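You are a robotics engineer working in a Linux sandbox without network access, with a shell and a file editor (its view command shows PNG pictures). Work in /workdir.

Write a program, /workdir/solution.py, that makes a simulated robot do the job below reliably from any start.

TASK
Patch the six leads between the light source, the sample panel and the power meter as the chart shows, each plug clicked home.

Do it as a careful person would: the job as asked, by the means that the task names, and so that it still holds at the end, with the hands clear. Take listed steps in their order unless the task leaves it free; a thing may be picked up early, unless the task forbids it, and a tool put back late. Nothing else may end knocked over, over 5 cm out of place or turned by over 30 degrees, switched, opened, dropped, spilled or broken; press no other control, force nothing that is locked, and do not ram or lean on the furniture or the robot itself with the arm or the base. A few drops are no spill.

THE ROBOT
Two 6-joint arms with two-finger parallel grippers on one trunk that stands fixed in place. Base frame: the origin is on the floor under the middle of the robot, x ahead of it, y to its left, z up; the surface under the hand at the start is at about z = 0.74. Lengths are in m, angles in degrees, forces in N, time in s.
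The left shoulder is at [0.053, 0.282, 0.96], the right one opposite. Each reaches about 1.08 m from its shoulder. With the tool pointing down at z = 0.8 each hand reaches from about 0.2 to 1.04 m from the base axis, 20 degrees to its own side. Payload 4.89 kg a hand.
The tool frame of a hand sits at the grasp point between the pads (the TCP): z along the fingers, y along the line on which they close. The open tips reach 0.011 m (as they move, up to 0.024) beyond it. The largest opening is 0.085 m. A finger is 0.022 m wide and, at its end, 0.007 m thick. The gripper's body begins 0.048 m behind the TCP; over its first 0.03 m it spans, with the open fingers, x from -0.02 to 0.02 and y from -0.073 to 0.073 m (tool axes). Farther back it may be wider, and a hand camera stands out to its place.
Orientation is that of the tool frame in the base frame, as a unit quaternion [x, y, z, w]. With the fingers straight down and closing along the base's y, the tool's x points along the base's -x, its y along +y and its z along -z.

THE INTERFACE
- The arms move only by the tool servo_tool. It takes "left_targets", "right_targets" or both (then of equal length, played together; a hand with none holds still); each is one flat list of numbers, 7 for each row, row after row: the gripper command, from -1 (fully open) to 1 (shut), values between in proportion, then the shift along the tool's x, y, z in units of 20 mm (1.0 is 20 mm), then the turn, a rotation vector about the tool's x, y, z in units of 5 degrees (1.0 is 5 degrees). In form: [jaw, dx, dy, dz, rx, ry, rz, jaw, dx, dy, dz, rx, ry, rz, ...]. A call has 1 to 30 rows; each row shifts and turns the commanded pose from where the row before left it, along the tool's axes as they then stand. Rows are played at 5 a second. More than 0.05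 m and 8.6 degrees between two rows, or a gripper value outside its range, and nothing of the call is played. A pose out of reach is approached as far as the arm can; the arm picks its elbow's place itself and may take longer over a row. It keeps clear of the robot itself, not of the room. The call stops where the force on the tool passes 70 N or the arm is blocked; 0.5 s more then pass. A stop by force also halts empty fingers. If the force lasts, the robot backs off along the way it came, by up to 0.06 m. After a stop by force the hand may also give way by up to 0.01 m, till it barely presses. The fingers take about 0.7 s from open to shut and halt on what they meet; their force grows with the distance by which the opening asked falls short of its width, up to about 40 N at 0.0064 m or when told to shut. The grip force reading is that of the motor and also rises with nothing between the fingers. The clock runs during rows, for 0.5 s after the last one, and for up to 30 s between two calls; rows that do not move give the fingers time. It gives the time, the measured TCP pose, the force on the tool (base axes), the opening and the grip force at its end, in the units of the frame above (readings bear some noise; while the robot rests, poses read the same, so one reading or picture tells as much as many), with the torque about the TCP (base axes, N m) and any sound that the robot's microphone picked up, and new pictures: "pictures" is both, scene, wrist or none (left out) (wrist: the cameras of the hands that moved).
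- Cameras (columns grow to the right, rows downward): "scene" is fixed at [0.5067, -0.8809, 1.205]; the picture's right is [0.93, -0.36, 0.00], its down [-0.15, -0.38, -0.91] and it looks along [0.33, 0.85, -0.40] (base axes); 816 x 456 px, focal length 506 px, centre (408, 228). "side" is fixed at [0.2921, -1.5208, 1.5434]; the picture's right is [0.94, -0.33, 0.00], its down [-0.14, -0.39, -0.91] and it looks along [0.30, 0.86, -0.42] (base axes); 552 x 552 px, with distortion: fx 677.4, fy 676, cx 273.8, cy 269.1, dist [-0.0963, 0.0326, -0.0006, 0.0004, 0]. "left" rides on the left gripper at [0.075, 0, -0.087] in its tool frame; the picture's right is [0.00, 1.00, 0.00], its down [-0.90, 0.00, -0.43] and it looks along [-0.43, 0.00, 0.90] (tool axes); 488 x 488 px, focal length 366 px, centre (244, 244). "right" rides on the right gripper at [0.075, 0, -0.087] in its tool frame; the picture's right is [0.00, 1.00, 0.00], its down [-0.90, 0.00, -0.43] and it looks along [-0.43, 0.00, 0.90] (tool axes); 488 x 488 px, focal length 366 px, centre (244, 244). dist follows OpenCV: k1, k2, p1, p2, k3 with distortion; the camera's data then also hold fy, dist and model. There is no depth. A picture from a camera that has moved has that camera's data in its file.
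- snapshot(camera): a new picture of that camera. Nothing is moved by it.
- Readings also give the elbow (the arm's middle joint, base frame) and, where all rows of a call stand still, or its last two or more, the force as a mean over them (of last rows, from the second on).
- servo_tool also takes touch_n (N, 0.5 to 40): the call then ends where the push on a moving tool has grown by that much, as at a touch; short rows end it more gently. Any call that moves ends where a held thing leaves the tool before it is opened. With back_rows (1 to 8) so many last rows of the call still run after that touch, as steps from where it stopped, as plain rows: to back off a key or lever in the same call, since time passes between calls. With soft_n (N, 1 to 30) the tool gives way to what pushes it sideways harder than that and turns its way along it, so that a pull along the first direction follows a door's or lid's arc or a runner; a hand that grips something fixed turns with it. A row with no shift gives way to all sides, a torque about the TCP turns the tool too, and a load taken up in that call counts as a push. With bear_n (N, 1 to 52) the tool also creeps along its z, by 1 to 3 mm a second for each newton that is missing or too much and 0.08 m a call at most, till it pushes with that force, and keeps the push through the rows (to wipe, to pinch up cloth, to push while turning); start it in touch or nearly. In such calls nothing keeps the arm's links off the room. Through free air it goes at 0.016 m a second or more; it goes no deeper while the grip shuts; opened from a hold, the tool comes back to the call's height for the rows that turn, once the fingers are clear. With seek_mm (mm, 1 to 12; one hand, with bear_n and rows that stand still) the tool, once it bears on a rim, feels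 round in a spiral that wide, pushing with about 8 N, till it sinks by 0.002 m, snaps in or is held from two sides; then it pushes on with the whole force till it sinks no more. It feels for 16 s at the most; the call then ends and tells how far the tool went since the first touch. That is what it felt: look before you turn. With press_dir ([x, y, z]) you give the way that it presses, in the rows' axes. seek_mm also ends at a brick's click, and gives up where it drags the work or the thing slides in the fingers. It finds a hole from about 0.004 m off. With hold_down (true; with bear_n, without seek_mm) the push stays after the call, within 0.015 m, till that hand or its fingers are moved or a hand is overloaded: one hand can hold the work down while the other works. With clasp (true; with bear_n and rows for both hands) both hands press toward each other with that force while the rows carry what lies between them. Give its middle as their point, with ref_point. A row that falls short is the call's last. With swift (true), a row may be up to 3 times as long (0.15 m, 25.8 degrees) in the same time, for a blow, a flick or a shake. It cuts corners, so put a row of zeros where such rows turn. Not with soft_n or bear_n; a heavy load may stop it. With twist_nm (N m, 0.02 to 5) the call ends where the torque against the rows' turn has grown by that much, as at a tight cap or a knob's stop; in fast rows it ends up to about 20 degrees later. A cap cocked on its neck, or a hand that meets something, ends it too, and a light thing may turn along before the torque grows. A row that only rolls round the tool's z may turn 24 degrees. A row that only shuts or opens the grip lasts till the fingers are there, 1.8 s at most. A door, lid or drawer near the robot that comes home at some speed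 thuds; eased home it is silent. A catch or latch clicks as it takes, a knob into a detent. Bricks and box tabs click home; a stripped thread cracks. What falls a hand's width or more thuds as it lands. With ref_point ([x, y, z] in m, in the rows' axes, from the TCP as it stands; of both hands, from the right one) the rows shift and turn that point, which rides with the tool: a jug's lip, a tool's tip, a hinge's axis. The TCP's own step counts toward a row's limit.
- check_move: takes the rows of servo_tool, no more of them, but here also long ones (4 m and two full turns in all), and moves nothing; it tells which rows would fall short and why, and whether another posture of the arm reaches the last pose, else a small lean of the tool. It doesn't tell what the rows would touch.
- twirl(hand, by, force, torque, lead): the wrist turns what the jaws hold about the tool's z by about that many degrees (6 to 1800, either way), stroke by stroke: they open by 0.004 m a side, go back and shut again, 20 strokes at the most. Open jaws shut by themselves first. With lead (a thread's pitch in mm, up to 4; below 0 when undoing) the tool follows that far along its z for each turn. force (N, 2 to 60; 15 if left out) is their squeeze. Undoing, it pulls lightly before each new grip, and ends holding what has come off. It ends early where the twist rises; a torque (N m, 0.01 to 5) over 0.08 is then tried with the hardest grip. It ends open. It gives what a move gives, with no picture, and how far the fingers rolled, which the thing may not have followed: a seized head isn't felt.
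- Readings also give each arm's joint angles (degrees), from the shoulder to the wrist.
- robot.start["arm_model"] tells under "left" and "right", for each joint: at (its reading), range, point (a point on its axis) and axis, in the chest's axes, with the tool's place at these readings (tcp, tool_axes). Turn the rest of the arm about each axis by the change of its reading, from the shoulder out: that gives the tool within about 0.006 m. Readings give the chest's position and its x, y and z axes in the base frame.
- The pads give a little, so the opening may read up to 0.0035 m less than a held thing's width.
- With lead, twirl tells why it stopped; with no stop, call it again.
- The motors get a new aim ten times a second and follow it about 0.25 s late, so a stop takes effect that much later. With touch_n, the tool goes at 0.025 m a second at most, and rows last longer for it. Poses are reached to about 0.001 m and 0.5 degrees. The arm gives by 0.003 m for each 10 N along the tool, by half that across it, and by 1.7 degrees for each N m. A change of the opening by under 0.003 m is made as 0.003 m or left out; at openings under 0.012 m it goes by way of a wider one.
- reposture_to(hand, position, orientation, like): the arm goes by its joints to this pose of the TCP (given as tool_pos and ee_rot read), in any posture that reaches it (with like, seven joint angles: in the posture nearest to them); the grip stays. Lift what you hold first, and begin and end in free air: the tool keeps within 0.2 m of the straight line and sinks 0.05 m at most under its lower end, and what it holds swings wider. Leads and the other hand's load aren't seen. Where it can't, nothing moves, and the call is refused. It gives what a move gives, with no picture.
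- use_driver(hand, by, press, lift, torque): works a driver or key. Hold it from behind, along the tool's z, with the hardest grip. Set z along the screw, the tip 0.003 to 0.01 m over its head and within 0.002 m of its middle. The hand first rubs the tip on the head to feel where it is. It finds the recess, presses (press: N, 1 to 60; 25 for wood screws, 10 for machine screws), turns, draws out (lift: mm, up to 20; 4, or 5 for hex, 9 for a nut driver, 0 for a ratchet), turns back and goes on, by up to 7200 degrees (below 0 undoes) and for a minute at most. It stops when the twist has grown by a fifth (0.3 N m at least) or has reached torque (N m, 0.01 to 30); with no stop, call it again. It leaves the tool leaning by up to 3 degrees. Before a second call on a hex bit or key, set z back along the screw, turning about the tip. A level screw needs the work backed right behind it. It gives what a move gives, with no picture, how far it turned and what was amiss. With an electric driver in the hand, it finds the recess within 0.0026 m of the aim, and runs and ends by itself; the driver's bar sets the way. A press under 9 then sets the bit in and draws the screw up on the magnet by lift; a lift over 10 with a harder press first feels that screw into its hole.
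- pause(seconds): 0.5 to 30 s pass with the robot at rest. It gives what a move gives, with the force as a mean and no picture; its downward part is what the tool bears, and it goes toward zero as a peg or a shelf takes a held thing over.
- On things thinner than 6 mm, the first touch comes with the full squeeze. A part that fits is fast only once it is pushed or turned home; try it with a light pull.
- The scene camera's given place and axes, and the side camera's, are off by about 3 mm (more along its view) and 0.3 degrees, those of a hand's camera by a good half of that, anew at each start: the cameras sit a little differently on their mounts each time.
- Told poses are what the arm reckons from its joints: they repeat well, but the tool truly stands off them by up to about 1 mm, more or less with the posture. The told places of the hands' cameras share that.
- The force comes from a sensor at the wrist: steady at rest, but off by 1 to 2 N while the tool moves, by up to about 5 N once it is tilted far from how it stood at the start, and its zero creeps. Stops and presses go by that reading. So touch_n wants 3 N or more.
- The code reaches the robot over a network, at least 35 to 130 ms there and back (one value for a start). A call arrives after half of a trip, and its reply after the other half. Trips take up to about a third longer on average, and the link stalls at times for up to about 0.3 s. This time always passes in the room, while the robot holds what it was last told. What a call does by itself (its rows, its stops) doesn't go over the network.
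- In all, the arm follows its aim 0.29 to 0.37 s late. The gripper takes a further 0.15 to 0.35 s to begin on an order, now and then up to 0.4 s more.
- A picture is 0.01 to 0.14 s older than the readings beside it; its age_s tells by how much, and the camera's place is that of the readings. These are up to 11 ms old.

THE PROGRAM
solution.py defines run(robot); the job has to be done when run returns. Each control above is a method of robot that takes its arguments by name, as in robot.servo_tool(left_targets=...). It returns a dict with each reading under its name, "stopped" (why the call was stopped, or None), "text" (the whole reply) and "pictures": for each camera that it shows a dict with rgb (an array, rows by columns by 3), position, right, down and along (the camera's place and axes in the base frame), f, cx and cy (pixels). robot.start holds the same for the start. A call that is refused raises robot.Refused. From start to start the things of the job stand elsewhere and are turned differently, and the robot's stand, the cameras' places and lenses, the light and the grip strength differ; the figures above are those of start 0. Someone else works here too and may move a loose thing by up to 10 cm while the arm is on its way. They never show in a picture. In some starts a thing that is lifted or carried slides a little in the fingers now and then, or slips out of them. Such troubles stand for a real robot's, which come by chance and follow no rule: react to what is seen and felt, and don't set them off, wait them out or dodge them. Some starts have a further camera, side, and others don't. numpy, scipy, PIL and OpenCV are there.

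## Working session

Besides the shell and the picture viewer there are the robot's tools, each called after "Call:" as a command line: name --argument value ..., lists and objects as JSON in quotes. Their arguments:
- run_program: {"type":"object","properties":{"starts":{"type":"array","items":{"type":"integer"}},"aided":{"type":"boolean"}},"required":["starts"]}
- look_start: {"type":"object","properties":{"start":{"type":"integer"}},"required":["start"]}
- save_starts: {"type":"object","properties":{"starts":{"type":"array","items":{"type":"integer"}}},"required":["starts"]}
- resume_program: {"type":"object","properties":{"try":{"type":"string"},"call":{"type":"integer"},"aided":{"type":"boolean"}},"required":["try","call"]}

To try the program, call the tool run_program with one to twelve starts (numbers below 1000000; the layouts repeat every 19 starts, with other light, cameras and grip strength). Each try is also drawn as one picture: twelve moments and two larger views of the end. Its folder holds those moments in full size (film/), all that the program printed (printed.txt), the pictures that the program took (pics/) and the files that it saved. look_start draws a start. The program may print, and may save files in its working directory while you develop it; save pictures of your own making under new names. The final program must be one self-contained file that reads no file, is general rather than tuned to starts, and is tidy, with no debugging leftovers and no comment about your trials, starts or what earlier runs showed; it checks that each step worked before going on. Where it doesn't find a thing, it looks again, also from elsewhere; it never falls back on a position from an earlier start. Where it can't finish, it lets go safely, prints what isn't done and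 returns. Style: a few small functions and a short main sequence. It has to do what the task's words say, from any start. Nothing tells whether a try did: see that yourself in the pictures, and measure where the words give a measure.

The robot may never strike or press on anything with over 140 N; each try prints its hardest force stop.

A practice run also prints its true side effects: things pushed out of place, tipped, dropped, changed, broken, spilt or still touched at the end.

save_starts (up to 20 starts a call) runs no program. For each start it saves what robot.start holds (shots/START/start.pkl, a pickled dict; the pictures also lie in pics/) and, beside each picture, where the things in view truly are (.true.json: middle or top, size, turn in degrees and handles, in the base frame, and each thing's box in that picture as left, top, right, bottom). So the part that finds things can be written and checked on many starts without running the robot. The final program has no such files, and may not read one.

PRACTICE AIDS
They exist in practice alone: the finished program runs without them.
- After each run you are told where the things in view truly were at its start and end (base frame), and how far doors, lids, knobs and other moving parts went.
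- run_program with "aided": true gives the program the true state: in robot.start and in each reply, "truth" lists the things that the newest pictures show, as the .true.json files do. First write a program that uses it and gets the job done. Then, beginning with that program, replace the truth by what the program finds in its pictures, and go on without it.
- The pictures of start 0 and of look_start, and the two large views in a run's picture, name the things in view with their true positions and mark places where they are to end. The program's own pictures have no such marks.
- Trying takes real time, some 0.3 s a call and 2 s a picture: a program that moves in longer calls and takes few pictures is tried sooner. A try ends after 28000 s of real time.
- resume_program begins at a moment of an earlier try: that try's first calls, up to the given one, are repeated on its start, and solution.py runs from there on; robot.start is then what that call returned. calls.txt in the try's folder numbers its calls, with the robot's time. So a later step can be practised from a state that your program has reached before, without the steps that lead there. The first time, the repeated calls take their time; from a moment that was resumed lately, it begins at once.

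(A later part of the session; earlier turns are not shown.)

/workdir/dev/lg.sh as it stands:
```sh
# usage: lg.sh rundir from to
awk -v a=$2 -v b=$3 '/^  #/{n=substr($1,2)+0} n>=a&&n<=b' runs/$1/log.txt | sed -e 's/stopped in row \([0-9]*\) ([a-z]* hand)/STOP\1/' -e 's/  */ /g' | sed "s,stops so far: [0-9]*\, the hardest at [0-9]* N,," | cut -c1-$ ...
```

Call:
run_program --starts '[57,58,59,60,61,62,63,64,65,66,67,68]' --aided true

```text
start 57: the program ran to its end; ended at 792 s after 301 calls; force stops 0; side effects: none; picture: runs/022_start57/film.png
truly, at the start (base frame, m): yellow test lead middle [0.669, 0.237, 0.742]; yellow test plug middle [0.682, 0.036, 0.745], turned -172.0 degrees; yellow test plug middle [0.705, 0.105, 0.745], turned -172.0 degrees; orange test lead middle [0.804, -0.302, 0.743]; orange test plug middle [0.814, -0.108, 0.745], turned -8.0 degrees; orange test plug middle [0.837, -0.177, 0.745], turned -8.0 degrees; purple test lead middle [0.878, 0.256, 0.742]; purple test plug middle [0.831, 0.064, 0.745], turned 170.0 degrees; purple test plug middle [0.874, 0.123, 0.745], turned 170.0 degrees; green test lead middle [0.789, -0.448, 0.742]; green test plug middle [0.751, -0.252, 0.745], turned 7.0 degrees; green test plug middle [0.791, -0.313, 0.745], turned 7.0 degrees; red test lead middle [0.76, 0.072, 0.742]; red test plug middle [0.69, -0.115, 0.745], turned 164.0 degrees; red test plug middle [0.739, -0.061, 0.745], turned 164.0 degrees; blue test lead middle [0.672, -0.422, 0.742]
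truly, at the end (base frame, m): yellow test lead middle [0.738, 0.079, 0.755]; yellow test plug middle [0.885, -0.078, 0.786], turned -90.0 degrees; yellow test plug middle [0.886, 0.205, 0.786], turned -90.0 degrees; orange test lead middle [0.799, -0.009, 0.756]; orange test plug middle [0.886, 0.162, 0.786], turned -90.0 degrees; orange test plug middle [0.886, 0.01, 0.786], turned -90.0 degrees; purple test lead middle [0.848, 0.062, 0.777]; purple test plug middle [0.885, -0.166, 0.786], turned -91.0 degrees; purple test plug middle [0.885, 0.118, 0.786], turned -90.0 degrees; green test lead middle [0.75, -0.219, 0.754]; green test plug middle [0.886, -0.034, 0.786], turned -90.0 degrees; green test plug middle [0.885, -0.362, 0.786], turned -90.0 degrees; red test lead middle [0.742, -0.263, 0.757]; red test plug middle [0.885, -0.406, 0.786], turned -90.0 degrees; red test plug middle [0.886, -0.122, 0.786], turned -90.0 degrees; blue test lead middle [0.739, -0.319, 0.752]
All six leads are patched.

start 58: the program ran to its end; ended at 751 s after 286 calls; force stops 0; side effects: none; picture: runs/022_start58/film.png
truly, at the start (base frame, m): yellow test lead middle [0.677, 0.296, 0.742]; yellow test plug middle [0.627, 0.096, 0.745], turned 172.0 degrees; yellow test plug middle [0.672, 0.165, 0.745], turned 173.0 degrees; orange test lead middle [0.705, -0.241, 0.744]; orange test plug middle [0.781, -0.069, 0.745], turned -28.0 degrees; orange test plug middle [0.779, -0.141, 0.745], turned -28.0 degrees; purple test lead middle [0.796, 0.255, 0.742]; purple test plug middle [0.782, 0.058, 0.745], turned 180.0 degrees; purple test plug middle [0.814, 0.123, 0.745], turned 180.0 degrees; green test lead middle [0.729, -0.324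, 0.742]; green test plug middle [0.672, -0.133, 0.745], turned 12.0 degrees; green test plug middle [0.717, -0.19, 0.745], turned 12.0 degrees; red test lead middle [0.69, 0.232, 0.743]; red test plug middle [0.702, 0.039, 0.745], turned -171.0 degrees; red test plug middle [0.726, 0.095, 0.745], turned -172.0 degrees; blue test lead middle [0.69, -0.427, 0.742]
truly, at the end (base frame, m): yellow test lead middle [0.737, 0.056, 0.762]; yellow test plug middle [0.836, -0.029, 0.786], turned -90.0 degrees; yellow test plug middle [0.836, 0.255, 0.786], turned -89.0 degrees; orange test lead middle [0.734, 0.064, 0.766]; orange test plug middle [0.835, 0.211, 0.786], turned -88.0 degrees; orange test plug middle [0.835, 0.06, 0.786], turned -90.0 degrees; purple test lead middle [0.719, 0.07, 0.757]; purple test plug middle [0.835, -0.116, 0.786], turned -91.0 degrees; purple test plug middle [0.835, 0.167, 0.786], turned -88.0 degrees; green test lead middle [0.704, -0.163, 0.753]; green test plug middle [0.836, 0.016, 0.786], turned -90.0 degrees; green test plug middle [0.835, -0.312, 0.786], turned -90.0 degrees; red test lead middle [0.749, -0.13, 0.766]; red test plug middle [0.835, -0.356, 0.786], turned -90.0 degrees; red test plug middle [0.835, -0.072, 0.786], turned -91.0 degrees; blue test lead middle [0.694, -0.279, 0.753]
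All six leads are patched.

start 59: the program ran to its end; ended at 754 s after 279 calls; force stops 0; side effects: none; picture: runs/022_start59/film.png
truly, at the start (base frame, m): yellow test lead middle [0.661, 0.162, 0.742]; yellow test plug middle [0.623, -0.035, 0.745], turned 173.0 degrees; yellow test plug middle [0.663, 0.025, 0.745], turned 173.0 degrees; orange test lead middle [0.774, -0.401, 0.742]; orange test plug middle [0.821, -0.212, 0.745], turned -35.0 degrees; orange test plug middle [0.811, -0.283, 0.745], turned -35.0 degrees; purple test lead middle [0.77, 0.08, 0.742]; purple test plug middle [0.732, -0.114, 0.745], turned 174.0 degrees; purple test plug middle [0.771, -0.053, 0.745], turned 174.0 degrees; green test lead middle [0.667, -0.464, 0.742]; green test plug middle [0.711, -0.27, 0.745], turned -17.0 degrees; green test plug middle [0.723, -0.341, 0.745], turned -17.0 degrees; red test lead middle [0.732, 0.24, 0.742]; red test plug middle [0.718, 0.041, 0.745], turned -180.0 degrees; red test plug middle [0.75, 0.106, 0.745], turned -180.0 degrees; blue test lead middle [0.629, -0.382, 0.742]
truly, at the end (base frame, m): yellow test lead middle [0.689, 0.08, 0.754]; yellow test plug middle [0.836, -0.078, 0.786], turned -90.0 degrees; yellow test plug middle [0.836, 0.206, 0.786], turned -90.0 degrees; orange test lead middle [0.723, 0.01, 0.75]; orange test plug middle [0.835, 0.161, 0.786], turned -90.0 degrees; orange test plug middle [0.836, 0.01, 0.786], turned -90.0 degrees; purple test lead middle [0.791, -0.01, 0.762]; purple test plug middle [0.836, -0.166, 0.786], turned -90.0 degrees; purple test plug middle [0.836, 0.118, 0.786], turned -90.0 degrees; green test lead middle [0.698, -0.213, 0.755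]; green test plug middle [0.836, -0.034, 0.786], turned -90.0 degrees; green test plug middle [0.835, -0.362, 0.786], turned -90.0 degrees; red test lead middle [0.691, -0.245, 0.756]; red test plug middle [0.835, -0.407, 0.786], turned -90.0 degrees; red test plug middle [0.836, -0.122, 0.786], turned -90.0 degrees; blue test lead middle [0.674, -0.272, 0.754]
All six leads are patched.

start 60: the program ran to its end; ended at 904 s after 352 calls; force stops 0; side effects: none; picture: runs/022_start60/film.png
truly, at the start (base frame, m): yellow test lead middle [0.565, 0.093, 0.662]; yellow test plug middle [0.627, -0.044, 0.745], turned -159.0 degrees; yellow test plug middle [0.627, 0.031, 0.746], turned -137.0 degrees; orange test lead middle [0.763, -0.52, 0.742]; orange test plug middle [0.794, -0.325, 0.745], turned -13.0 degrees; orange test plug middle [0.81, -0.396, 0.745], turned -13.0 degrees; purple test lead middle [0.769, 0.085, 0.742]; purple test plug middle [0.772, -0.112, 0.745], turned -165.0 degrees; purple test plug middle [0.786, -0.041, 0.745], turned -165.0 degrees; green test lead middle [0.699, -0.424, 0.742]; green test plug middle [0.712, -0.225, 0.745], turned -19.0 degrees; green test plug middle [0.721, -0.297, 0.745], turned -19.0 degrees; red test lead middle [0.724, 0.116, 0.742]; red test plug middle [0.703, -0.082, 0.745], turned 178.0 degrees; red test plug middle [0.737, -0.019, 0.745], turned 178.0 degrees; blue test lead middle [0.607, -0.465, 0.741]
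truly, at the end (base frame, m): yellow test lead middle [0.775, -0.072, 0.759]; yellow test plug middle [0.834, -0.129, 0.786], turned -88.0 degrees; yellow test plug middle [0.836, 0.155, 0.786], turned -89.0 degrees; orange test lead middle [0.813, -0.034, 0.785]; orange test plug middle [0.836, -0.04, 0.786], turned -90.0 degrees; orange test plug middle [0.835, 0.111, 0.786], turned -89.0 degrees; purple test lead middle [0.79, -0.013, 0.755]; purple test plug middle [0.835, -0.216, 0.786], turned -90.0 degrees; purple test plug middle [0.836, 0.067, 0.786], turned -89.0 degrees; green test lead middle [0.701, -0.263, 0.756]; green test plug middle [0.835, -0.084, 0.786], turned -90.0 degrees; green test plug middle [0.835, -0.412, 0.786], turned -90.0 degrees; red test lead middle [0.691, -0.293, 0.756]; red test plug middle [0.835, -0.456, 0.786], turned -90.0 degrees; red test plug middle [0.835, -0.172, 0.786], turned -90.0 degrees; blue test lead middle [0.695, -0.366, 0.751]
All six leads are patched.

start 61: the program ran to its end; ended at 986 s after 363 calls; force stops 0; side effects: none; picture: runs/022_start61/film.png
truly, at the start (base frame, m): yellow test lead middle [0.688, 0.266, 0.742]; yellow test plug middle [0.67, 0.065, 0.745], turned 179.0 degrees; yellow test plug middle [0.703, 0.129, 0.745], turned 179.0 degrees; orange test lead middle [0.834, -0.287, 0.745]; orange test plug middle [0.85, -0.094, 0.745], turned -7.0 degrees; orange test plug middle [0.874, -0.162, 0.745], turned -7.0 degrees; purple test lead middle [0.84, 0.154, 0.742]; purple test plug middle [0.793, -0.028, 0.745], turned 155.0 degrees; purple test plug middle [0.85, 0.017, 0.745], turned 155.0 degrees; green test lead middle [0.86, -0.446, 0.742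]; green test plug middle [0.83, -0.249, 0.745], turned 5.0 degrees; green test plug middle [0.867, -0.311, 0.745], turned 5.0 degrees; red test lead middle [0.746, 0.258, 0.742]; red test plug middle [0.744, 0.059, 0.745], turned -177.0 degrees; red test plug middle [0.772, 0.126, 0.745], turned -177.0 degrees; blue test lead middle [0.628, -0.36, 0.702]
truly, at the end (base frame, m): yellow test lead middle [0.739, 0.079, 0.754]; yellow test plug middle [0.886, -0.078, 0.786], turned -90.0 degrees; yellow test plug middle [0.886, 0.205, 0.786], turned -90.0 degrees; orange test lead middle [0.746, 0.076, 0.757]; orange test plug middle [0.886, 0.01, 0.786], turned -90.0 degrees; orange test plug middle [0.886, 0.161, 0.786], turned -90.0 degrees; purple test lead middle [0.838, -0.008, 0.76]; purple test plug middle [0.886, 0.117, 0.786], turned -90.0 degrees; purple test plug middle [0.885, -0.166, 0.786], turned -90.0 degrees; green test lead middle [0.796, -0.222, 0.755]; green test plug middle [0.886, -0.034, 0.786], turned -90.0 degrees; green test plug middle [0.885, -0.362, 0.786], turned -90.0 degrees; red test lead middle [0.808, -0.179, 0.772]; red test plug middle [0.885, -0.406, 0.786], turned -90.0 degrees; red test plug middle [0.885, -0.122, 0.786], turned -90.0 degrees; blue test lead middle [0.734, -0.312, 0.754]
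All six leads are patched.

start 62: the program ran to its end; ended at 850 s after 330 calls; force stops 0; side effects: none; picture: runs/022_start62/film.png
truly, at the start (base frame, m): yellow test lead middle [0.669, 0.296, 0.743]; yellow test plug middle [0.646, 0.096, 0.745], turned 177.0 degrees; yellow test plug middle [0.682, 0.159, 0.745], turned 176.0 degrees; orange test lead middle [0.705, -0.352, 0.743]; orange test plug middle [0.796, -0.178, 0.745], turned -31.0 degrees; orange test plug middle [0.791, -0.249, 0.745], turned -32.0 degrees; purple test lead middle [0.767, 0.179, 0.742]; purple test plug middle [0.742, -0.017, 0.745], turned -177.0 degrees; purple test plug middle [0.771, 0.049, 0.745], turned -177.0 degrees; green test lead middle [0.741, -0.226, 0.744]; green test plug middle [0.645, -0.057, 0.745], turned 26.0 degrees; green test plug middle [0.702, -0.102, 0.745], turned 26.0 degrees; red test lead middle [0.699, 0.214, 0.742]; red test plug middle [0.708, 0.015, 0.745], turned -173.0 degrees; red test plug middle [0.733, 0.084, 0.745], turned -173.0 degrees; blue test lead middle [0.619, -0.381, 0.742]
truly, at the end (base frame, m): yellow test lead middle [0.706, 0.067, 0.756]; yellow test plug middle [0.836, -0.029, 0.786], turned -90.0 degrees; yellow test plug middle [0.836, 0.255, 0.786], turned -90.0 degrees; orange test lead middle [0.733, 0.049, 0.756]; orange test plug middle [0.836, 0.059, 0.786], turned 91.0 degrees; orange test plug middle [0.836, 0.212, 0.786], turned -90.0 degrees; purple test lead middle [0.758, 0.094, 0.754]; purple test plug middle [0.836, -0.116, 0.786], turned -90.0 degrees; purple test plug middle [0.836, 0.167, 0.786], turned -90.0 degrees; green test lead middle [0.733, -0.193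, 0.76]; green test plug middle [0.835, -0.312, 0.786], turned -90.0 degrees; green test plug middle [0.836, 0.016, 0.786], turned -90.0 degrees; red test lead middle [0.738, -0.179, 0.763]; red test plug middle [0.835, -0.356, 0.786], turned -90.0 degrees; red test plug middle [0.836, -0.073, 0.786], turned -90.0 degrees; blue test lead middle [0.715, -0.24, 0.753]
All six leads are patched.

start 63: the program ran to its end; ended at 904 s after 356 calls; force stops 0; side effects: none; picture: runs/022_start63/film.png
truly, at the start (base frame, m): yellow test lead middle [0.687, 0.117, 0.742]; yellow test plug middle [0.664, -0.083, 0.745], turned 178.0 degrees; yellow test plug middle [0.699, -0.019, 0.745], turned 178.0 degrees; orange test lead middle [0.801, -0.39, 0.742]; orange test plug middle [0.782, -0.193, 0.745], turned 1.0 degrees; orange test plug middle [0.816, -0.258, 0.745], turned 1.0 degrees; purple test lead middle [0.827, 0.127, 0.742]; purple test plug middle [0.817, -0.07, 0.745], turned -179.0 degrees; purple test plug middle [0.848, -0.004, 0.745], turned -179.0 degrees; green test lead middle [0.737, -0.417, 0.742]; green test plug middle [0.7, -0.221, 0.745], turned -5.0 degrees; green test plug middle [0.726, -0.289, 0.745], turned -5.0 degrees; red test lead middle [0.799, 0.016, 0.744]; red test plug middle [0.826, -0.167, 0.745], turned 173.0 degrees; red test plug middle [0.866, -0.106, 0.745], turned 173.0 degrees; blue test lead middle [0.683, -0.544, 0.742]
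truly, at the end (base frame, m): yellow test lead middle [0.739, -0.016, 0.755]; yellow test plug middle [0.885, -0.177, 0.786], turned -92.0 degrees; yellow test plug middle [0.886, 0.105, 0.786], turned -90.0 degrees; orange test lead middle [0.742, -0.067, 0.755]; orange test plug middle [0.885, 0.061, 0.786], turned -89.0 degrees; orange test plug middle [0.886, -0.09, 0.786], turned -90.0 degrees; purple test lead middle [0.758, -0.094, 0.754]; purple test plug middle [0.884, -0.265, 0.787], turned -92.0 degrees; purple test plug middle [0.886, 0.018, 0.786], turned -90.0 degrees; green test lead middle [0.759, -0.312, 0.753]; green test plug middle [0.885, -0.135, 0.786], turned -89.0 degrees; green test plug middle [0.885, -0.462, 0.786], turned -90.0 degrees; red test lead middle [0.825, -0.314, 0.757]; red test plug middle [0.885, -0.222, 0.786], turned -90.0 degrees; red test plug middle [0.885, -0.506, 0.786], turned -90.0 degrees; blue test lead middle [0.745, -0.428, 0.753]
All six leads are patched.

start 64: the program ran to its end; ended at 698 s after 257 calls; force stops 0; side effects: none; picture: runs/022_start64/film.png
truly, at the start (base frame, m): yellow test lead middle [0.641, 0.339, 0.742]; yellow test plug middle [0.627, 0.138, 0.745], turned 180.0 degrees; yellow test plug middle [0.659, 0.203, 0.745], turned 180.0 degrees; orange test lead middle [0.809, -0.27, 0.742]; orange test plug middle [0.784, -0.074, 0.745], turned 3.0 degrees; orange test plug middle [0.82, -0.137, 0.745], turned 3.0 degrees; purple test lead middle [0.802, 0.227, 0.742]; purple test plug middle [0.76, 0.04, 0.745], turned 164.0 degrees; purple test plug middle [0.809, 0.094, 0.745], turned 164.0 degrees; green test lead middle [0.726, -0.233, 0.742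]; green test plug middle [0.682, -0.038, 0.745], turned 9.0 degrees; green test plug middle [0.724, -0.098, 0.745], turned 9.0 degrees; red test lead middle [0.738, 0.305, 0.742]; red test plug middle [0.709, 0.108, 0.745], turned 176.0 degrees; red test plug middle [0.746, 0.171, 0.745], turned 176.0 degrees; blue test lead middle [0.598, -0.347, 0.738]
truly, at the end (base frame, m): yellow test lead middle [0.688, 0.172, 0.754]; yellow test plug middle [0.836, 0.022, 0.786], turned -90.0 degrees; yellow test plug middle [0.836, 0.305, 0.786], turned -90.0 degrees; orange test lead middle [0.783, 0.108, 0.755]; orange test plug middle [0.836, 0.11, 0.786], turned -90.0 degrees; orange test plug middle [0.836, 0.262, 0.786], turned -90.0 degrees; purple test lead middle [0.716, 0.122, 0.754]; purple test plug middle [0.836, -0.066, 0.786], turned -90.0 degrees; purple test plug middle [0.836, 0.217, 0.786], turned -90.0 degrees; green test lead middle [0.703, -0.11, 0.756]; green test plug middle [0.836, 0.066, 0.786], turned -90.0 degrees; green test plug middle [0.835, -0.262, 0.786], turned -90.0 degrees; red test lead middle [0.691, -0.145, 0.755]; red test plug middle [0.835, -0.306, 0.786], turned -90.0 degrees; red test plug middle [0.836, -0.022, 0.786], turned -90.0 degrees; blue test lead middle [0.69, -0.222, 0.754]
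All six leads are patched.

start 65: the program ran to its end; ended at 1103 s after 401 calls; force stops 0; side effects: none; picture: runs/022_start65/film.png
truly, at the start (base frame, m): yellow test lead middle [0.565, 0.04, 0.662]; yellow test plug middle [0.627, -0.098, 0.745], turned -159.0 degrees; yellow test plug middle [0.627, -0.022, 0.746], turned -137.0 degrees; orange test lead middle [0.794, -0.344, 0.742]; orange test plug middle [0.763, -0.158, 0.745], turned 20.0 degrees; orange test plug middle [0.815, -0.208, 0.745], turned 20.0 degrees; purple test lead middle [0.717, 0.11, 0.742]; purple test plug middle [0.795, -0.072, 0.745], turned -153.0 degrees; purple test plug middle [0.794, 0.001, 0.745], turned -153.0 degrees; green test lead middle [0.697, -0.392, 0.742]; green test plug middle [0.71, -0.197, 0.745], turned -25.0 degrees; green test plug middle [0.711, -0.269, 0.745], turned -25.0 degrees; red test lead middle [0.65, 0.191, 0.742]; red test plug middle [0.735, 0.01, 0.745], turned -151.0 degrees; red test plug middle [0.731, 0.083, 0.745], turned -151.0 degrees; blue test lead middle [0.648, -0.43, 0.742]
truly, at the end (base frame, m): yellow test lead middle [0.745, 0.024, 0.765]; yellow test plug middle [0.835, -0.078, 0.786], turned -90.0 degrees; yellow test plug middle [0.836, 0.205, 0.786], turned -89.0 degrees; orange test lead middle [0.715, 0.035, 0.755]; orange test plug middle [0.836, 0.01, 0.786], turned -90.0 degrees; orange test plug middle [0.836, 0.161, 0.786], turned -90.0 degrees; purple test lead middle [0.728, 0.011, 0.753]; purple test plug middle [0.835, -0.166, 0.786], turned -90.0 degrees; purple test plug middle [0.836, 0.117, 0.786], turned -90.0 degrees; green test lead middle [0.699, -0.218,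 0.757]; green test plug middle [0.836, -0.034, 0.786], turned -90.0 degrees; green test plug middle [0.835, -0.362, 0.786], turned -90.0 degrees; red test lead middle [0.768, -0.178, 0.769]; red test plug middle [0.835, -0.406, 0.786], turned -90.0 degrees; red test plug middle [0.836, -0.122, 0.786], turned 90.0 degrees; blue test lead middle [0.695, -0.287, 0.763]
All six leads are patched.

start 66: the program ran to its end; ended at 706 s after 263 calls; force stops 0; side effects: none; picture: runs/022_start66/film.png
truly, at the start (base frame, m): yellow test lead middle [0.591, -0.071, 0.689]; yellow test plug middle [0.621, -0.19, 0.745], turned 172.0 degrees; yellow test plug middle [0.661, -0.13, 0.745], turned 172.0 degrees; orange test lead middle [0.703, -0.527, 0.743]; orange test plug middle [0.777, -0.345, 0.745], turned -27.0 degrees; orange test plug middle [0.776, -0.415, 0.745], turned -27.0 degrees; purple test lead middle [0.684, 0.11, 0.743]; purple test plug middle [0.792, -0.054, 0.745], turned -144.0 degrees; purple test plug middle [0.78, 0.016, 0.745], turned -147.0 degrees; green test lead middle [0.771, -0.379, 0.742]; green test plug middle [0.773, -0.183, 0.745], turned -3.0 degrees; green test plug middle [0.802, -0.25, 0.745], turned -3.0 degrees; red test lead middle [0.716, 0.144, 0.742]; red test plug middle [0.67, -0.051, 0.745], turned 171.0 degrees; red test plug middle [0.711, 0.011, 0.745], turned 175.0 degrees; blue test lead middle [0.657, -0.56, 0.743]
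truly, at the end (base frame, m): yellow test lead middle [0.759, -0.131, 0.769]; yellow test plug middle [0.835, -0.179, 0.786], turned -88.0 degrees; yellow test plug middle [0.835, 0.105, 0.786], turned -88.0 degrees; orange test lead middle [0.775, -0.128, 0.774]; orange test plug middle [0.835, 0.062, 0.786], turned -89.0 degrees; orange test plug middle [0.836, -0.09, 0.786], turned -90.0 degrees; purple test lead middle [0.719, -0.073, 0.755]; purple test plug middle [0.836, -0.266, 0.786], turned -90.0 degrees; purple test plug middle [0.836, 0.018, 0.786], turned -90.0 degrees; green test lead middle [0.75, -0.355, 0.757]; green test plug middle [0.836, -0.134, 0.786], turned -90.0 degrees; green test plug middle [0.836, -0.462, 0.786], turned -90.0 degrees; red test lead middle [0.742, -0.345, 0.764]; red test plug middle [0.836, -0.222, 0.786], turned -90.0 degrees; red test plug middle [0.836, -0.506, 0.786], turned -90.0 degrees; blue test lead middle [0.769, -0.336, 0.756]
All six leads are patched.

start 67: the program ran to its end; ended at 621 s after 242 calls; force stops 0; side effects: none; picture: runs/022_start67/film.png
truly, at the start (base frame, m): yellow test lead middle [0.626, 0.14, 0.742]; yellow test plug middle [0.613, -0.061, 0.745], turned -180.0 degrees; yellow test plug middle [0.645, 0.004, 0.745], turned -180.0 degrees; orange test lead middle [0.708, -0.379, 0.742]; orange test plug middle [0.763, -0.195, 0.745], turned -18.0 degrees; orange test plug middle [0.774, -0.259, 0.745], turned -21.0 degrees; purple test lead middle [0.765, 0.103, 0.742]; purple test plug middle [0.808, -0.09, 0.745], turned -164.0 degrees; purple test plug middle [0.82, -0.019, 0.745], turned -164.0 degrees; green test lead middle [0.626,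 -0.289, 0.742]; green test plug middle [0.655, -0.092, 0.745], turned -12.0 degrees; green test plug middle [0.672, -0.162, 0.745], turned -12.0 degrees; red test lead middle [0.696, 0.189, 0.742]; red test plug middle [0.726, -0.008, 0.745], turned -167.0 degrees; red test plug middle [0.743, 0.062, 0.745], turned -167.0 degrees; blue test lead middle [0.663, -0.462, 0.742]
truly, at the end (base frame, m): yellow test lead middle [0.692, 0.055, 0.757]; yellow test plug middle [0.835, -0.078, 0.786], turned -90.0 degrees; yellow test plug middle [0.836, 0.205, 0.786], turned -90.0 degrees; orange test lead middle [0.695, 0.036, 0.755]; orange test plug middle [0.836, 0.161, 0.786], turned -90.0 degrees; orange test plug middle [0.836, 0.01, 0.786], turned -90.0 degrees; purple test lead middle [0.724, -0.037, 0.759]; purple test plug middle [0.835, -0.166, 0.786], turned -90.0 degrees; purple test plug middle [0.836, 0.117, 0.786], turned -90.0 degrees; green test lead middle [0.704, -0.218, 0.758]; green test plug middle [0.836, -0.034, 0.786], turned -90.0 degrees; green test plug middle [0.835, -0.362, 0.786], turned -90.0 degrees; red test lead middle [0.755, -0.18, 0.774]; red test plug middle [0.835, -0.406, 0.785], turned -90.0 degrees; red test plug middle [0.836, -0.122, 0.786], turned -90.0 degrees; blue test lead middle [0.699, -0.335, 0.754]
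All six leads are patched.

start 68: the program ran to its end; ended at 1390 s after 517 calls; force stops 0; side effects: none; picture: runs/022_start68/film.png
truly, at the start (base frame, m): yellow test lead middle [0.665, 0.138, 0.742]; yellow test plug middle [0.669, -0.064, 0.745], turned -175.0 degrees; yellow test plug middle [0.695, 0.004, 0.745], turned -175.0 degrees; orange test lead middle [0.785, -0.372, 0.742]; orange test plug middle [0.845, -0.185, 0.745], turned -24.0 degrees; orange test plug middle [0.85, -0.255, 0.745], turned -23.0 degrees; purple test lead middle [0.847, 0.092, 0.743]; purple test plug middle [0.818, -0.096, 0.745], turned 167.0 degrees; purple test plug middle [0.864, -0.04, 0.745], turned 167.0 degrees; green test lead middle [0.773, -0.415, 0.743]; green test plug middle [0.761, -0.214, 0.745], turned -2.0 degrees; green test plug middle [0.79, -0.284, 0.745], turned -7.0 degrees; red test lead middle [0.79, 0.006, 0.742]; red test plug middle [0.683, -0.162, 0.745], turned 151.0 degrees; red test plug middle [0.742, -0.12, 0.745], turned 151.0 degrees; blue test lead middle [0.712, -0.477, 0.742]
truly, at the end (base frame, m): yellow test lead middle [0.801, -0.086, 0.767]; yellow test plug middle [0.885, -0.179, 0.786], turned -89.0 degrees; yellow test plug middle [0.886, 0.105, 0.786], turned -89.0 degrees; orange test lead middle [0.832, -0.099, 0.777]; orange test plug middle [0.885, 0.063, 0.786], turned -92.0 degrees; orange test plug middle [0.885, -0.09, 0.786], turned -89.0 degrees; purple test lead middle [0.748, -0.094, 0.753]; purple test plug middle [0.885, -0.266, 0.786], turned -91.0 degrees; purple test plug middle [0.884, 0.019, 0.786], turned -93.0 degrees; green test lead middle [0.82, -0.273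, 0.776]; green test plug middle [0.885, -0.135, 0.786], turned -88.0 degrees; green test plug middle [0.885, -0.462, 0.786], turned 90.0 degrees; red test lead middle [0.767, -0.316, 0.758]; red test plug middle [0.885, -0.506, 0.786], turned -91.0 degrees; red test plug middle [0.885, -0.222, 0.786], turned -90.0 degrees; blue test lead middle [0.743, -0.426, 0.753]
All six leads are patched.
```

```bash
cd /workdir; python3 dev/jx.py 022_start57 022_start58 022_start59 022_start60 022_start61 022_start62 022_start63 022_start64 022_start65 022_start66 022_start67 022_start68
```

```text
== 022_start57: 19 jobs, t=792.2, All six leads are patched.
  #209 green Y r (0.79,-0.31,97 X) boot land8.5
  #234 green 1OUT r (0.75,-0.25,96) draw fed2.3 sought 6.4 OK
  #269 red 2OUT r (0.74,-0.06,-106 X) nose g11.5
== 022_start58: 19 jobs, t=751.0, All six leads are patched.
  #97 yellow A l (0.67,0.15,-98) draw tug#104(0) OK
  #218 red Z l (0.71,0.03,-119 s0.50 X) nose land9.3
  #225 red Z l (0.71,0.03,-121 s0.56 X) boot land11.2
  #232 red Z l cable61 g0.0
  #242 red Z l (0.70,0.05,-143 X) boot g0.8
  #251 red Z l (0.70,0.06,-155 X) nose g11.6
== 022_start59: 17 jobs, t=753.8, All six leads are patched.
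  #171 green Y r (0.72,-0.33,65 X) nose
  #199 green 1OUT r (0.71,-0.27,65 X) boot g8.0
== 022_start60: 24 jobs, t=904.2, All six leads are patched.
  #111 purple 3IN r (0.77,-0.11,-74) back tug#117(5) tug#118(6) tug#119(7) tug#120(8) tug#121(7) tug#122(7) SNAG tug#123(6) tug#124(1)
  #132 purple 3IN r (0.77,-0.18,-84 X) nose g11.6 tug#140(6) tug#142(9) tug#143(10) tug#144(9) tug#145(5) tug#146(9) tug#147(10) INTERRUPTED
  #152 purple 3IN r (0.77,-0.21,-83 X) boot g8.1
  #180 orange 1IN r (0.76,-0.28,30 X) nose NOSPOT
  #214 green Y r (0.72,-0.30,70 X) nose g11.6
  #242 orange 1IN r (0.77,-0.28,10 X) boot g2.0
  #251 orange 1IN r (0.79,-0.27,11 X) boot land5.1 g1.6
  #260 orange 1IN r (0.79,-0.26,11 X) boot g7.5
  #270 orange 1IN r (0.74,-0.26,9 X) boot g7.5
== 022_start61: 23 jobs, t=985.4, All six leads are patched.
  #93 purple C l (0.85,0.02,-115 X) nose/-6 g12.1
  #104 purple 3IN r (0.79,-0.08,-116)
  #140 blue 3OUT r (0.74,-0.13,30) hold!f0.41b0.00
  #157 blue 3OUT r (0.82,-0.20,-2) back hold!f0.36b0.00
  #175 blue 3OUT r (0.82,-0.25,-14) hold!f0.71b0.00
  #255 yellow A l (0.70,0.13,-92 X) boot g8.3
  #319 red 2OUT r (0.78,0.12,-4) g14.8 fed2.4 sought 6.8 push8.3 OK
== 022_start62: 20 jobs, t=849.4, All six leads are patched.
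  #41 orange 1IN r (0.81,-0.17,28) g10.9 relay (0.78,-0.11,24)
  #56 orange 1IN r (0.78,-0.11,24 s0.59) g10.9 relay (0.77,-0.09,18 s0.55) g10.9 passed 28.4
  #137 blue 3OUT r (0.69,-0.14,99 X) nose g11.6
  #165 purple 3IN r (0.74,-0.02,-87) nose g11.2 LOST#171
  #175 purple 3IN r (0.75,-0.03,-93 X) boot g8.3
  #288 red Z r (0.71,0.01,-51) land8.5
== 022_start63: 26 jobs, t=903.9, All six leads are patched.
  #202 red 2OUT r (0.78,-0.19,-84 s0.59 X) nose land5.7
  #262 red 2OUT r (0.78,-0.18,-86 s0.58 X) boot land6.2
  #269 red 2OUT r (0.79,-0.18,-86 s0.49 X) land5.8
  #276 red 2OUT r (0.78,-0.19,-86 s0.53 X) boot land5.9
  #283 red 2OUT r (0.78,-0.19,-87 s0.50 X) cable76 g1.9
  #293 red 2OUT r (0.78,-0.19,-84 s0.50 X) boot land5.6
  #300 red 2OUT r (0.78,-0.19,-84 s0.53 X) nose land7.0
  #307 red 2OUT r (0.78,-0.19,-80 s0.53 X) land6.3
  #314 red 2OUT r (0.78,-0.19,-80 X) back tug#320(5) tug#321(6) tug#322(6) tug#323(6) tug#324(7) tug#325(8) SNAG tug#327(7)
== 022_start64: 15 jobs, t=698.1, All six leads are patched.
  #52 purple C l (0.81,0.09,-106) nose/-12 g12.2
  #96 orange 1IN r (0.75,-0.07,93) fed1.3 sought 6.4 OK
  #147 blue X r (0.66,-0.23,69) fed-1.0 sought 6.0 OK
== 022_start65: 25 jobs, t=1102.8, All six leads are patched.
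  #10 yellow A l (0.63,-0.02,-47) LOST#17 thud SNAG INTERRUPTED
  #77 orange B l (0.68,-0.14,106) OK [seen 8/9]
  #97 red fish l fish[0.6  0.25]-60 g0.0 [seen 8/9]
  #110 red fish l fish[0.6  0.32]-50 g0.0 [seen 8/9]
  #123 red fish l fish[0.61 0.3 ]-60 g1.9
  #167 purple 3IN r (0.80,-0.07,-63) boot/3 g7.2
  #180 purple 3IN r (0.75,-0.07,-75 X) boot g8.4
  #256 red 2OUT l (0.76,0.29,107 s0.51) g10.8 relay (0.68,0.23,129)
== 022_start66: 16 jobs, t=706.0, All six leads are patched.
  #160 blue 3OUT r (0.74,-0.21,120) land5.4 back OK
  #203 red Z r (0.70,-0.09,-98) draw tug#212(7) tug#213(8) tug#214(9) tug#215(9) tug#216(10) tug#217(11) SNAG INTERRUPTED
== 022_start67: 14 jobs, t=620.7, All six leads are patched.
== 022_start68: 43 jobs, t=1390.2, All six leads are patched.
  #20 purple C r (0.82,-0.04,-104) fed-1.6 sought 9.1 [seen 11/12]
  #35 orange B r (0.85,-0.26,67) boot/-6 g8.5 [seen 11/12]
  #45 orange 1IN r (0.82,-0.23,71) OK [seen 10/11]
  #61 orange B r (0.83,-0.18,72) relay [seen 10/11]
  #74 orange B r cable61 g1.6 [seen 10/11]
  #83 purple 3IN r (0.80,-0.10,-95) OK [seen 9/10]
  #99 yellow A l (0.69,0.00,-80) OK [seen 8/9]
  #116 yellow 2IN r (0.67,-0.06,-84) draw OK [seen 7/8]
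  #135 orange B r (0.79,-0.17,48) g10.8 back relay (0.79,-0.10,25 s0.52 X) g10.8 passed 15.1 OK [seen 6/7]
  #173 blue X r (0.71,-0.34,94) OK [seen 5/6]
  #190 blue 3OUT r (0.67,-0.28,97) OK [seen 4/5]
  #206 red Z r (0.68,-0.16,-115 X) nose g11.5 [seen 4/5]
  #216 red Z r (0.72,-0.23,-105) draw OK [seen 3/4]
  #234 red 2OUT r (0.76,-0.08,-134) draw fed-0.3 sought 6.3 OK [seen 2/3]
  #253 green Y r (0.80,-0.09,6 X) boot land5.1 g0.0 [seen 2/3]
  #262 green Y r (0.81,-0.09,7 X) cable121 land5.8 [seen 2/3]
  #269 green Y r (0.81,-0.09,8 X) land9.6 [seen 2/3]
  #276 green Y r (0.81,-0.09,12) land9.6 [seen 2/3]
  #283 green Y r (0.81,-0.08,13) land5.7 [seen 2/3]
  #290 green Y r cable61 g3.2 [seen 2/3]
  #299 green Y r (0.80,-0.08,36 X) land8.8 [seen 2/3]
  #306 green Y r cable136 g0.0 [seen 2/3]
  #315 green Y r cable46 g5.2 [seen 2/3]
  #323 green Y r cable76 g4.3 [seen 2/3]
  #332 green Y r (0.80,-0.09,44 X) boot land8.0 [seen 2/3]
  #339 green 1OUT r (0.84,-0.04,40) [seen 2/3]
  #341 green 1OUT r (0.84,-0.04,40) [seen 2/3]
  #343 green 1OUT r (0.84,-0.04,40) [seen 2/3]
  #345 green 1OUT r (0.84,-0.04,40) [seen 2/3]
  #347 green 1OUT r (0.84,-0.04,40) [seen 2/3]
  #349 green Y r cable91 g2.0 [seen 2/3]
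  #358 green Y r cable61 g3.2 [seen 2/3]
  #367 green 1OUT r (0.82,-0.04,41) nose/-9 g12.1 [seen 2/3]
  #377 green 1OUT r (0.80,-0.03,58 X) nose land5.3 g11.5 [seen 2/3]
  #387 green Y r (0.80,-0.06,4 X) nose/-9 NOSPOT [seen 2/3]
  #389 green Y r (0.80,-0.06,4 X) boot land5.3 g0.0 [seen 2/3]
  #398 green Y r (0.80,-0.06,10 X) nose/-12 NOSPOT [seen 2/3]
  #400 green 1OUT l (0.78,0.03,68) draw relay [seen 2/3]
  #416 green 1OUT r (0.81,0.01,66) push13.3 OK [seen 1/2]
  #435 green Y r (0.80,-0.05,68 s0.49) back draw tug#445(2) tug#446(3) tug#447(4) tug#448(5) tug#449(2) tug#450(6) SNAG [seen 1/2]
  #458 green Y r (0.79,-0.06,43) g10.8 draw relay (0.79,-0.04,49) g10.8 passed 28.1 [seen 1/2]
```

```bash
cd /workdir; sh dev/lg.sh 022_start62 66 100 170; echo; sh dev/lg.sh 022_start68 470 505 170
```

```text
 #66 t=176.4 r n=1 p=[ 0.7563 -0.0922 0.7683] a=[23.9 10.1 -0. ] f=[ 0. -0.3 0.2] g=20.7 
 #67 t=179.1 r n=2 p=[ 0.7562 -0.092 0.8188] a=[23.9 10.1 -0. ] f=[-0.5 -0.1 -0.5] g=20.7 {'touch_n': 9.0} 
 #68 t=183.4 r n=3 p=[ 0.756 -0.0918 0.9098] a=[23.9 10.1 -0. ] f=[-0.2 -0.1 -0.4] g=20.7 {'touch_n': 9.0} 
 #69 t=185.3 r n=6 p=[ 0.76 -0.0909 0.8331] a=[23.4 -0.1 -0.1] f=[-0.1 0.3 0. ] g=20.7 PIC 
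close (0.7652,-0.0852,17.8,0.55,False)
 #70 t=186.7 r n=3 p=[ 0.7842 -0.0789 0.7843] a=[17.9 0.1 0.2] f=[-0.5 0. 0.3] g=20.7 
 #71 t=188.5 r n=1 p=[ 0.7839 -0.0798 0.7642] a=[17.9 -0.2 -0.1] f=[-0.2 0.6 1. ] g=20.7 {'touch_n': 4} STOP1: TOUCH 
touch 0.5
 #72 t=189.4 r n=1 p=[ 0.7845 -0.0789 0.7665] a=[17.5 0.1 0.2] f=[ 0. 0.2 -0.2] g=20.7 
 #73 t=190.7 r n=1 p=[ 0.7845 -0.0789 0.7667] a=[17.5 0.1 0.2] f=[-0.2 0.1 -0.5] g=10.9 
gap 10.9
 #74 t=194.7 r n=3 p=[ 0.7846 -0.0786 0.8499] a=[17.5 0.1 0.2] f=[-0.4 0.3 -0.6] g=10.9 {'touch_n': 9.0} 
 #75 t=198.9 r n=8 p=[ 0.7057 -0.1002 0.8857] a=[-0.1 -0.1 45. ] f=[ 2.3 -1. 0.5] g=10.9 {'touch_n': 9.0} 
 #76 t=202.0 l n=11 p=[ 0.6689 -0.0492 0.9066] a=[ -0.1 9.8 -44.7] f=[-1.6 -0.5 2.8] g=28.4 
 #77 t=203.9 l n=1 p=[ 0.6733 -0.0657 0.8893] a=[ 0.1 10.1 -45.1] f=[-1.2 -0.8 3. ] g=28.4 {'touch_n': 4} STOP1: TOUCH 
passed 28.4
 #78 t=205.2 l n=1 p=[ 0.6733 -0.0655 0.8898] a=[ 0.1 10.1 -45.3] f=[-1.6 -1.2 3.6] g=19.6 
 #79 t=206.3 l n=2 p=[ 0.6593 -0.0141 0.9411] a=[ -0. 10. -45.2] f=[-1.3 -1.5 1.9] g=19.6 
 #80 t=209.2 l n=11 p=[0.5805 0.4199 1.0329] a=[0.1 0.3 0.1] f=[-0.8 0.3 0.6] g=19.6 
 #81 t=211.1 r n=6 p=[ 0.7054 -0.0859 0.8902] a=[ 0.1 0.5 -0.1] f=[-0.2 0. -0.8] g=10.9 {'touch_n': 9.0} 
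 #82 t=211.9 r n=1 p=[ 0.7055 -0.0861 0.8902] a=[ 0.1 0.5 -0. ] f=[-0.2 0.3 -0.4] g=10.9 {'touch_n': 15} 
 #83 t=217.8 r n=3 p=[ 0.7056 -0.0863 0.7698] a=[ 0.1 0.5 -0. ] f=[-0.2 0.4 0.1] g=10.9 {'touch_n': 3} STOP3: TOUCH 
 #84 t=219.1 r n=1 p=[ 0.7055 -0.0863 0.77 ] a=[ 0.1 0.5 -0. ] f=[-0.2 0.4 0.2] g=20.7 
 #85 t=221.8 r n=2 p=[ 0.7054 -0.0864 0.8201] a=[ 0.1 0.5 -0. ] f=[-0.3 0.2 -0.3] g=20.7 {'touch_n': 9.0} 
 #86 t=226.6 r n=3 p=[ 0.7554 -0.0858 0.9093] a=[ 0.1 0.5 -0. ] f=[-0.6 0. -0.7] g=20.7 {'touch_n': 9.0} 
 #87 t=228.6 r n=7 p=[ 0.6657 -0.0496 1.1105] a=[ 0.1 -0.1 -0.3] f=[-0.4 0. -0.2] g=85.2 PIC 
survey r(0.710,0.015,-83,0.8) r(0.735,0.083,-83,0.7) o(0.701,-0.061,-38,0.7) y(0.648,0.095,-93,0.8) y(0.684,0.158,-94,0.8) g(0.668,-0.070,89,0.7) g(0.646,-0.056,114,0.6) 
JOB purple C left 0.0 -0.0
 #88 t=234.1 r n=13 p=[ 0.5789 -0.5791 1.0282] a=[ 0.1 -0.1 0. ] f=[-0.1 0.4 -0.7] g=85.2 
 #89 t=238.0 l n=16 p=[0.7731 0.0544 0.833 ] a=[-86.8 9.8 -0. ] f=[-0.3 0. 1.3] g=19.6 PIC 
close (0.7716,0.0494,-87.0,0.80,False)
grasp 0.0 -0.0
 #90 t=239.4 l n=3 p=[0.7711 0.0525 0.7854] a=[-86.8 9.7 -0.1] f=[-0.5 -1.2 1. ] g=19.6 
 #91 t=241.2 l n=1 p=[0.7717 0.0538 0.7657] a=[-87.4 10.4 0.1] f=[-0.8 -0.1 1.7] g=19.6 {'touch_n': 4} STOP1: TOUCH 
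touch 0.4
 #92 t=242.1 l n=1 p=[0.7717 0.0535 0.769 ] a=[-86.8 9.7 -0.1] f=[-0.8 -0.1 1.1] g=19.6 
 #93 t=243.4 l n=1 p=[0.7716 0.0536 0.7689] a=[-86.8 9.7 -0.1] f=[-0.8 -0.2 1.4] g=14.5 
gap 14.5
 #94 t=247.3 l n=3 p=[0.7714 0.0534 0.8499] a=[-86.8 9.7 -0.1] f=[-0.5 0.2 0.5] g=14.5 {'touch_n': 9.0} 
 #95 t=252.6 l n=11 p=[0.7648 0.1676 0.8487] a=[-0. 9.9 -0.2] f=[-0.6 -0.5 1. ] g=14.5 {'touch_n': 9.0} 
 #96 t=254.5 l n=1 p=[0.7904 0.1672 0.8297] a=[ 0.4 10. 0.3] f=[-0.5 -0.3 1. ] g=14.5 {'touch_n': 9.0} 
 #97 t=255.6 l n=2 p=[0.7904 0.1672 0.8296] a=[ 0.5 10. 0.3] f=[-0.6 0.2 1. ] g=14.5 PIC 
hold purple [287.3 342.7] [0.209 0.0692 0.7972] [-0.0629 0.0273] foreign 0.000 blunt 0.00
 #98 t=259.6 l n=16 p=[0.8249 0.1674 0.8096] a=[-0.1 9.9 0.1] f=[-8. 0.3 -0.6] g=14.5 {'touch_n': 12} 
fed 5.0
 #99 t=261.1 l n=4 p=[0.8308 0.1675 0.8096] a=[-0. 9.8 0. ] f=[-28.1 2. 4.9] g=14.5 {'touch_n': 40} heard: snap snap
pushed C snap 10.8
 #100 t=261.9 l n=1 p=[0.8305 0.1675 0.8092] a=[-0. 10.6 -0.1] f=[-5.2 -0.9 1. ] g=14.5 

 #470 t=1254.8 r n=1 p=[ 0.7897 -0.0423 0.7687] a=[43.5 10.2 -0.1] f=[0.9 0.3 3.1] g=20.3 
 #471 t=1257.6 r n=2 p=[ 0.7898 -0.0423 0.8184] a=[43.5 10.1 -0.1] f=[0.3 1. 2.6] g=20.3 {'touch_n': 9.0} 
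 #472 t=1262.1 r n=3 p=[ 0.8023 -0.0425 0.9104] a=[43.5 10.2 -0.1] f=[0.7 0.1 1.7] g=20.3 {'touch_n': 9.0} 
 #473 t=1265.7 r n=14 p=[ 0.5778 -0.5791 1.0309] a=[-0.3 0.1 0. ] f=[1. 0.6 1.8] g=20.3 
 #474 t=1269.8 l n=16 p=[ 0.7932 -0.0396 0.8323] a=[43.2 0.1 -0.1] f=[-1.5 -0.3 0.3] g=18.4 PIC 
close (0.7940,-0.0368,49.0,0.81,False)
 #475 t=1271.4 l n=3 p=[ 0.8068 -0.0219 0.7836] a=[49.3 0.1 0.6] f=[-1.1 -0.1 0.6] g=18.4 
 #476 t=1273.2 l n=1 p=[ 0.8066 -0.0218 0.7646] a=[48.8 0.1 -0.4] f=[-1.7 -0.5 1.3] g=18.4 {'touch_n': 4} STOP1: TOUCH 
touch 0.9
 #477 t=1274.3 l n=1 p=[ 0.8082 -0.0217 0.7666] a=[49.3 0.1 0.2] f=[-1.3 -0.4 0.2] g=18.7 
 #478 t=1275.9 l n=1 p=[ 0.8081 -0.0218 0.7666] a=[49.3 0.1 0.2] f=[-1.3 -0.3 0.1] g=10.8 
gap 10.8
 #479 t=1280.0 l n=3 p=[ 0.808 -0.0215 0.8497] a=[49.3 0.1 0.2] f=[-1.7 -0.7 -0.6] g=10.8 {'touch_n': 9.0} 
 #480 t=1283.5 l n=12 p=[ 0.7528 -0.0215 0.8853] a=[ 0.1 -0.3 -45.1] f=[-3.2 -2.2 0.4] g=10.8 {'touch_n': 9.0} 
 #481 t=1286.7 r n=12 p=[ 0.7156 -0.073 0.9052] a=[ 0.1 10. 44.7] f=[1.9 1.6 1.8] g=27.5 
 #482 t=1288.8 r n=1 p=[ 0.7207 -0.0555 0.8885] a=[ 0.2 10.1 44.8] f=[2.2 4.4 2.5] g=28.1 {'touch_n': 4} STOP1: TOUCH 
passed 28.1
 #483 t=1290.3 r n=1 p=[ 0.7203 -0.055 0.89 ] a=[ 0.4 10.1 45.3] f=[0.9 7.1 5. ] g=19.6 
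 #484 t=1291.5 r n=2 p=[ 0.7074 -0.1094 0.9398] a=[-0.6 9.7 44.9] f=[1.7 1.5 1.1] g=18.7 
 #485 t=1294.8 r n=12 p=[ 0.5799 -0.5801 1.0316] a=[-0. -0.1 0. ] f=[1.1 0. 2.1] g=18.7 
 #486 t=1296.8 l n=6 p=[ 0.7538 -0.0356 0.8899] a=[-0.1 0.1 0.3] f=[-1.3 -0.6 0.2] g=10.8 {'touch_n': 9.0} 
 #487 t=1297.9 l n=1 p=[ 0.7536 -0.0357 0.8906] a=[-0.1 0.1 0.2] f=[-1.6 -0.7 0.5] g=10.8 {'touch_n': 15} 
 #488 t=1304.1 l n=3 p=[ 0.7541 -0.0359 0.7646] a=[-0.1 0.1 0.2] f=[-1. -0.4 0.9] g=10.8 {'touch_n': 3} STOP3: TOUCH 
 #489 t=1305.5 l n=1 p=[ 0.754 -0.0359 0.7646] a=[-0.1 0.1 0.2] f=[-1.2 -0.2 0.2] g=21.6 
 #490 t=1308.3 l n=2 p=[ 0.7539 -0.0363 0.8143] a=[-0.1 0.1 0.2] f=[-1.5 -0.1 -0.1] g=21.6 {'touch_n': 9.0} 
 #491 t=1313.4 l n=4 p=[ 0.8016 -0.0359 0.9103] a=[-0.1 0.1 0.2] f=[-1.3 -0.8 -0.3] g=21.6 {'touch_n': 9.0} 
 #492 t=1315.7 l n=7 p=[ 0.7129 -0.0402 1.1098] a=[ -0. 0.2 -19.5] f=[-1.6 -1.3 0.8] g=85.1 PIC 
survey g(0.732,-0.037,9,0.8)
JOB green Y right 0.0 0.0
 #493 t=1319.2 l n=12 p=[0.5784 0.4199 1.029 ] a=[-0. 0.1 -0.3] f=[-1.6 -0.1 0.3] g=85.1 
 #494 t=1323.4 r n=17 p=[ 0.7285 -0.0387 0.8325] a=[ 9.1 9.9 -0.4] f=[0.6 0.2 2.2] g=18.7 PIC 
close (0.7303,-0.0350,9.7,0.86,False)
grasp 0.0 0.0
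 #495 t=1325.0 r n=3 p=[ 0.7262 -0.0355 0.7854] a=[ 9.6 10.4 -0.1] f=[0.7 0.6 2.3] g=18.7 
 #496 t=1327.0 r n=1 p=[ 0.7256 -0.0361 0.7653] a=[10. 10. 0.3] f=[0.7 1.2 3.3] g=18.7 {'touch_n': 4} STOP1: TOUCH 
touch 0.0
 #497 t=1328.0 r n=1 p=[ 0.7271 -0.0359 0.7682] a=[9.6 9.6 0. ] f=[0.3 0. 2.1] g=18.7 
 #498 t=1329.6 r n=1 p=[ 0.7271 -0.0359 0.7684] a=[9.6 9.6 0. ] f=[0.3 0.3 2.4] g=14.4 
gap 14.4
draw on
 #499 t=1330.8 r n=1 p=[ 0.7271 -0.0359 0.7785] a=[9.6 9.6 0. ] f=[0.6 0.4 1.8] g=14.4 {'touch_n': 9.0} 
 #500 t=1333.6 r n=2 p=[ 0.7762 -0.0271 0.7806] a=[9.6 9.6 0. ] f=[0.1 1. 2.1] g=14.4 {'touch_n': 9.0} 
 #501 t=1337.2 r n=2 p=[ 0.7757 -0.0272 0.8502] a=[9.6 9.6 0. ] f=[0.9 0.1 1.9] g=14.4 {'touch_n': 9.0} 
 #502 t=1355.5 r n=13 p=[ 0.8137 -0.4604 0.8494] a=[-0.7 9.8 0.1] f=[0.3 0.9 1.4] g=14.4 {'touch_n': 9.0} 
 #503 t=1357.6 r n=1 p=[ 0.839 -0.461 0.8283] a=[-0.2 9.8 0.1] f=[0.1 0.3 2.3] g=14.4 {'touch_n': 9.0} 
 #504 t=1358.8 r n=2 p=[ 0.8389 -0.461 0.8284] a=[-0.2 9.8 0.1] f=[-0.2 0.3 2.2] g=14.4 PIC 
hold green [285.1 340.5] [0.3723 0.1245 1.3148] [-0.1059 0.0419] foreign 0.000 blunt 0.00
 #505 t=1362.9 r n=16 p=[ 0.8737 -0.4616 0.8089] a=[-0.4 10.6 -0.2] f=[-5.4 -0.5 3.2] g=14.4 {'touch_n': 12} 
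fed 5.4
```

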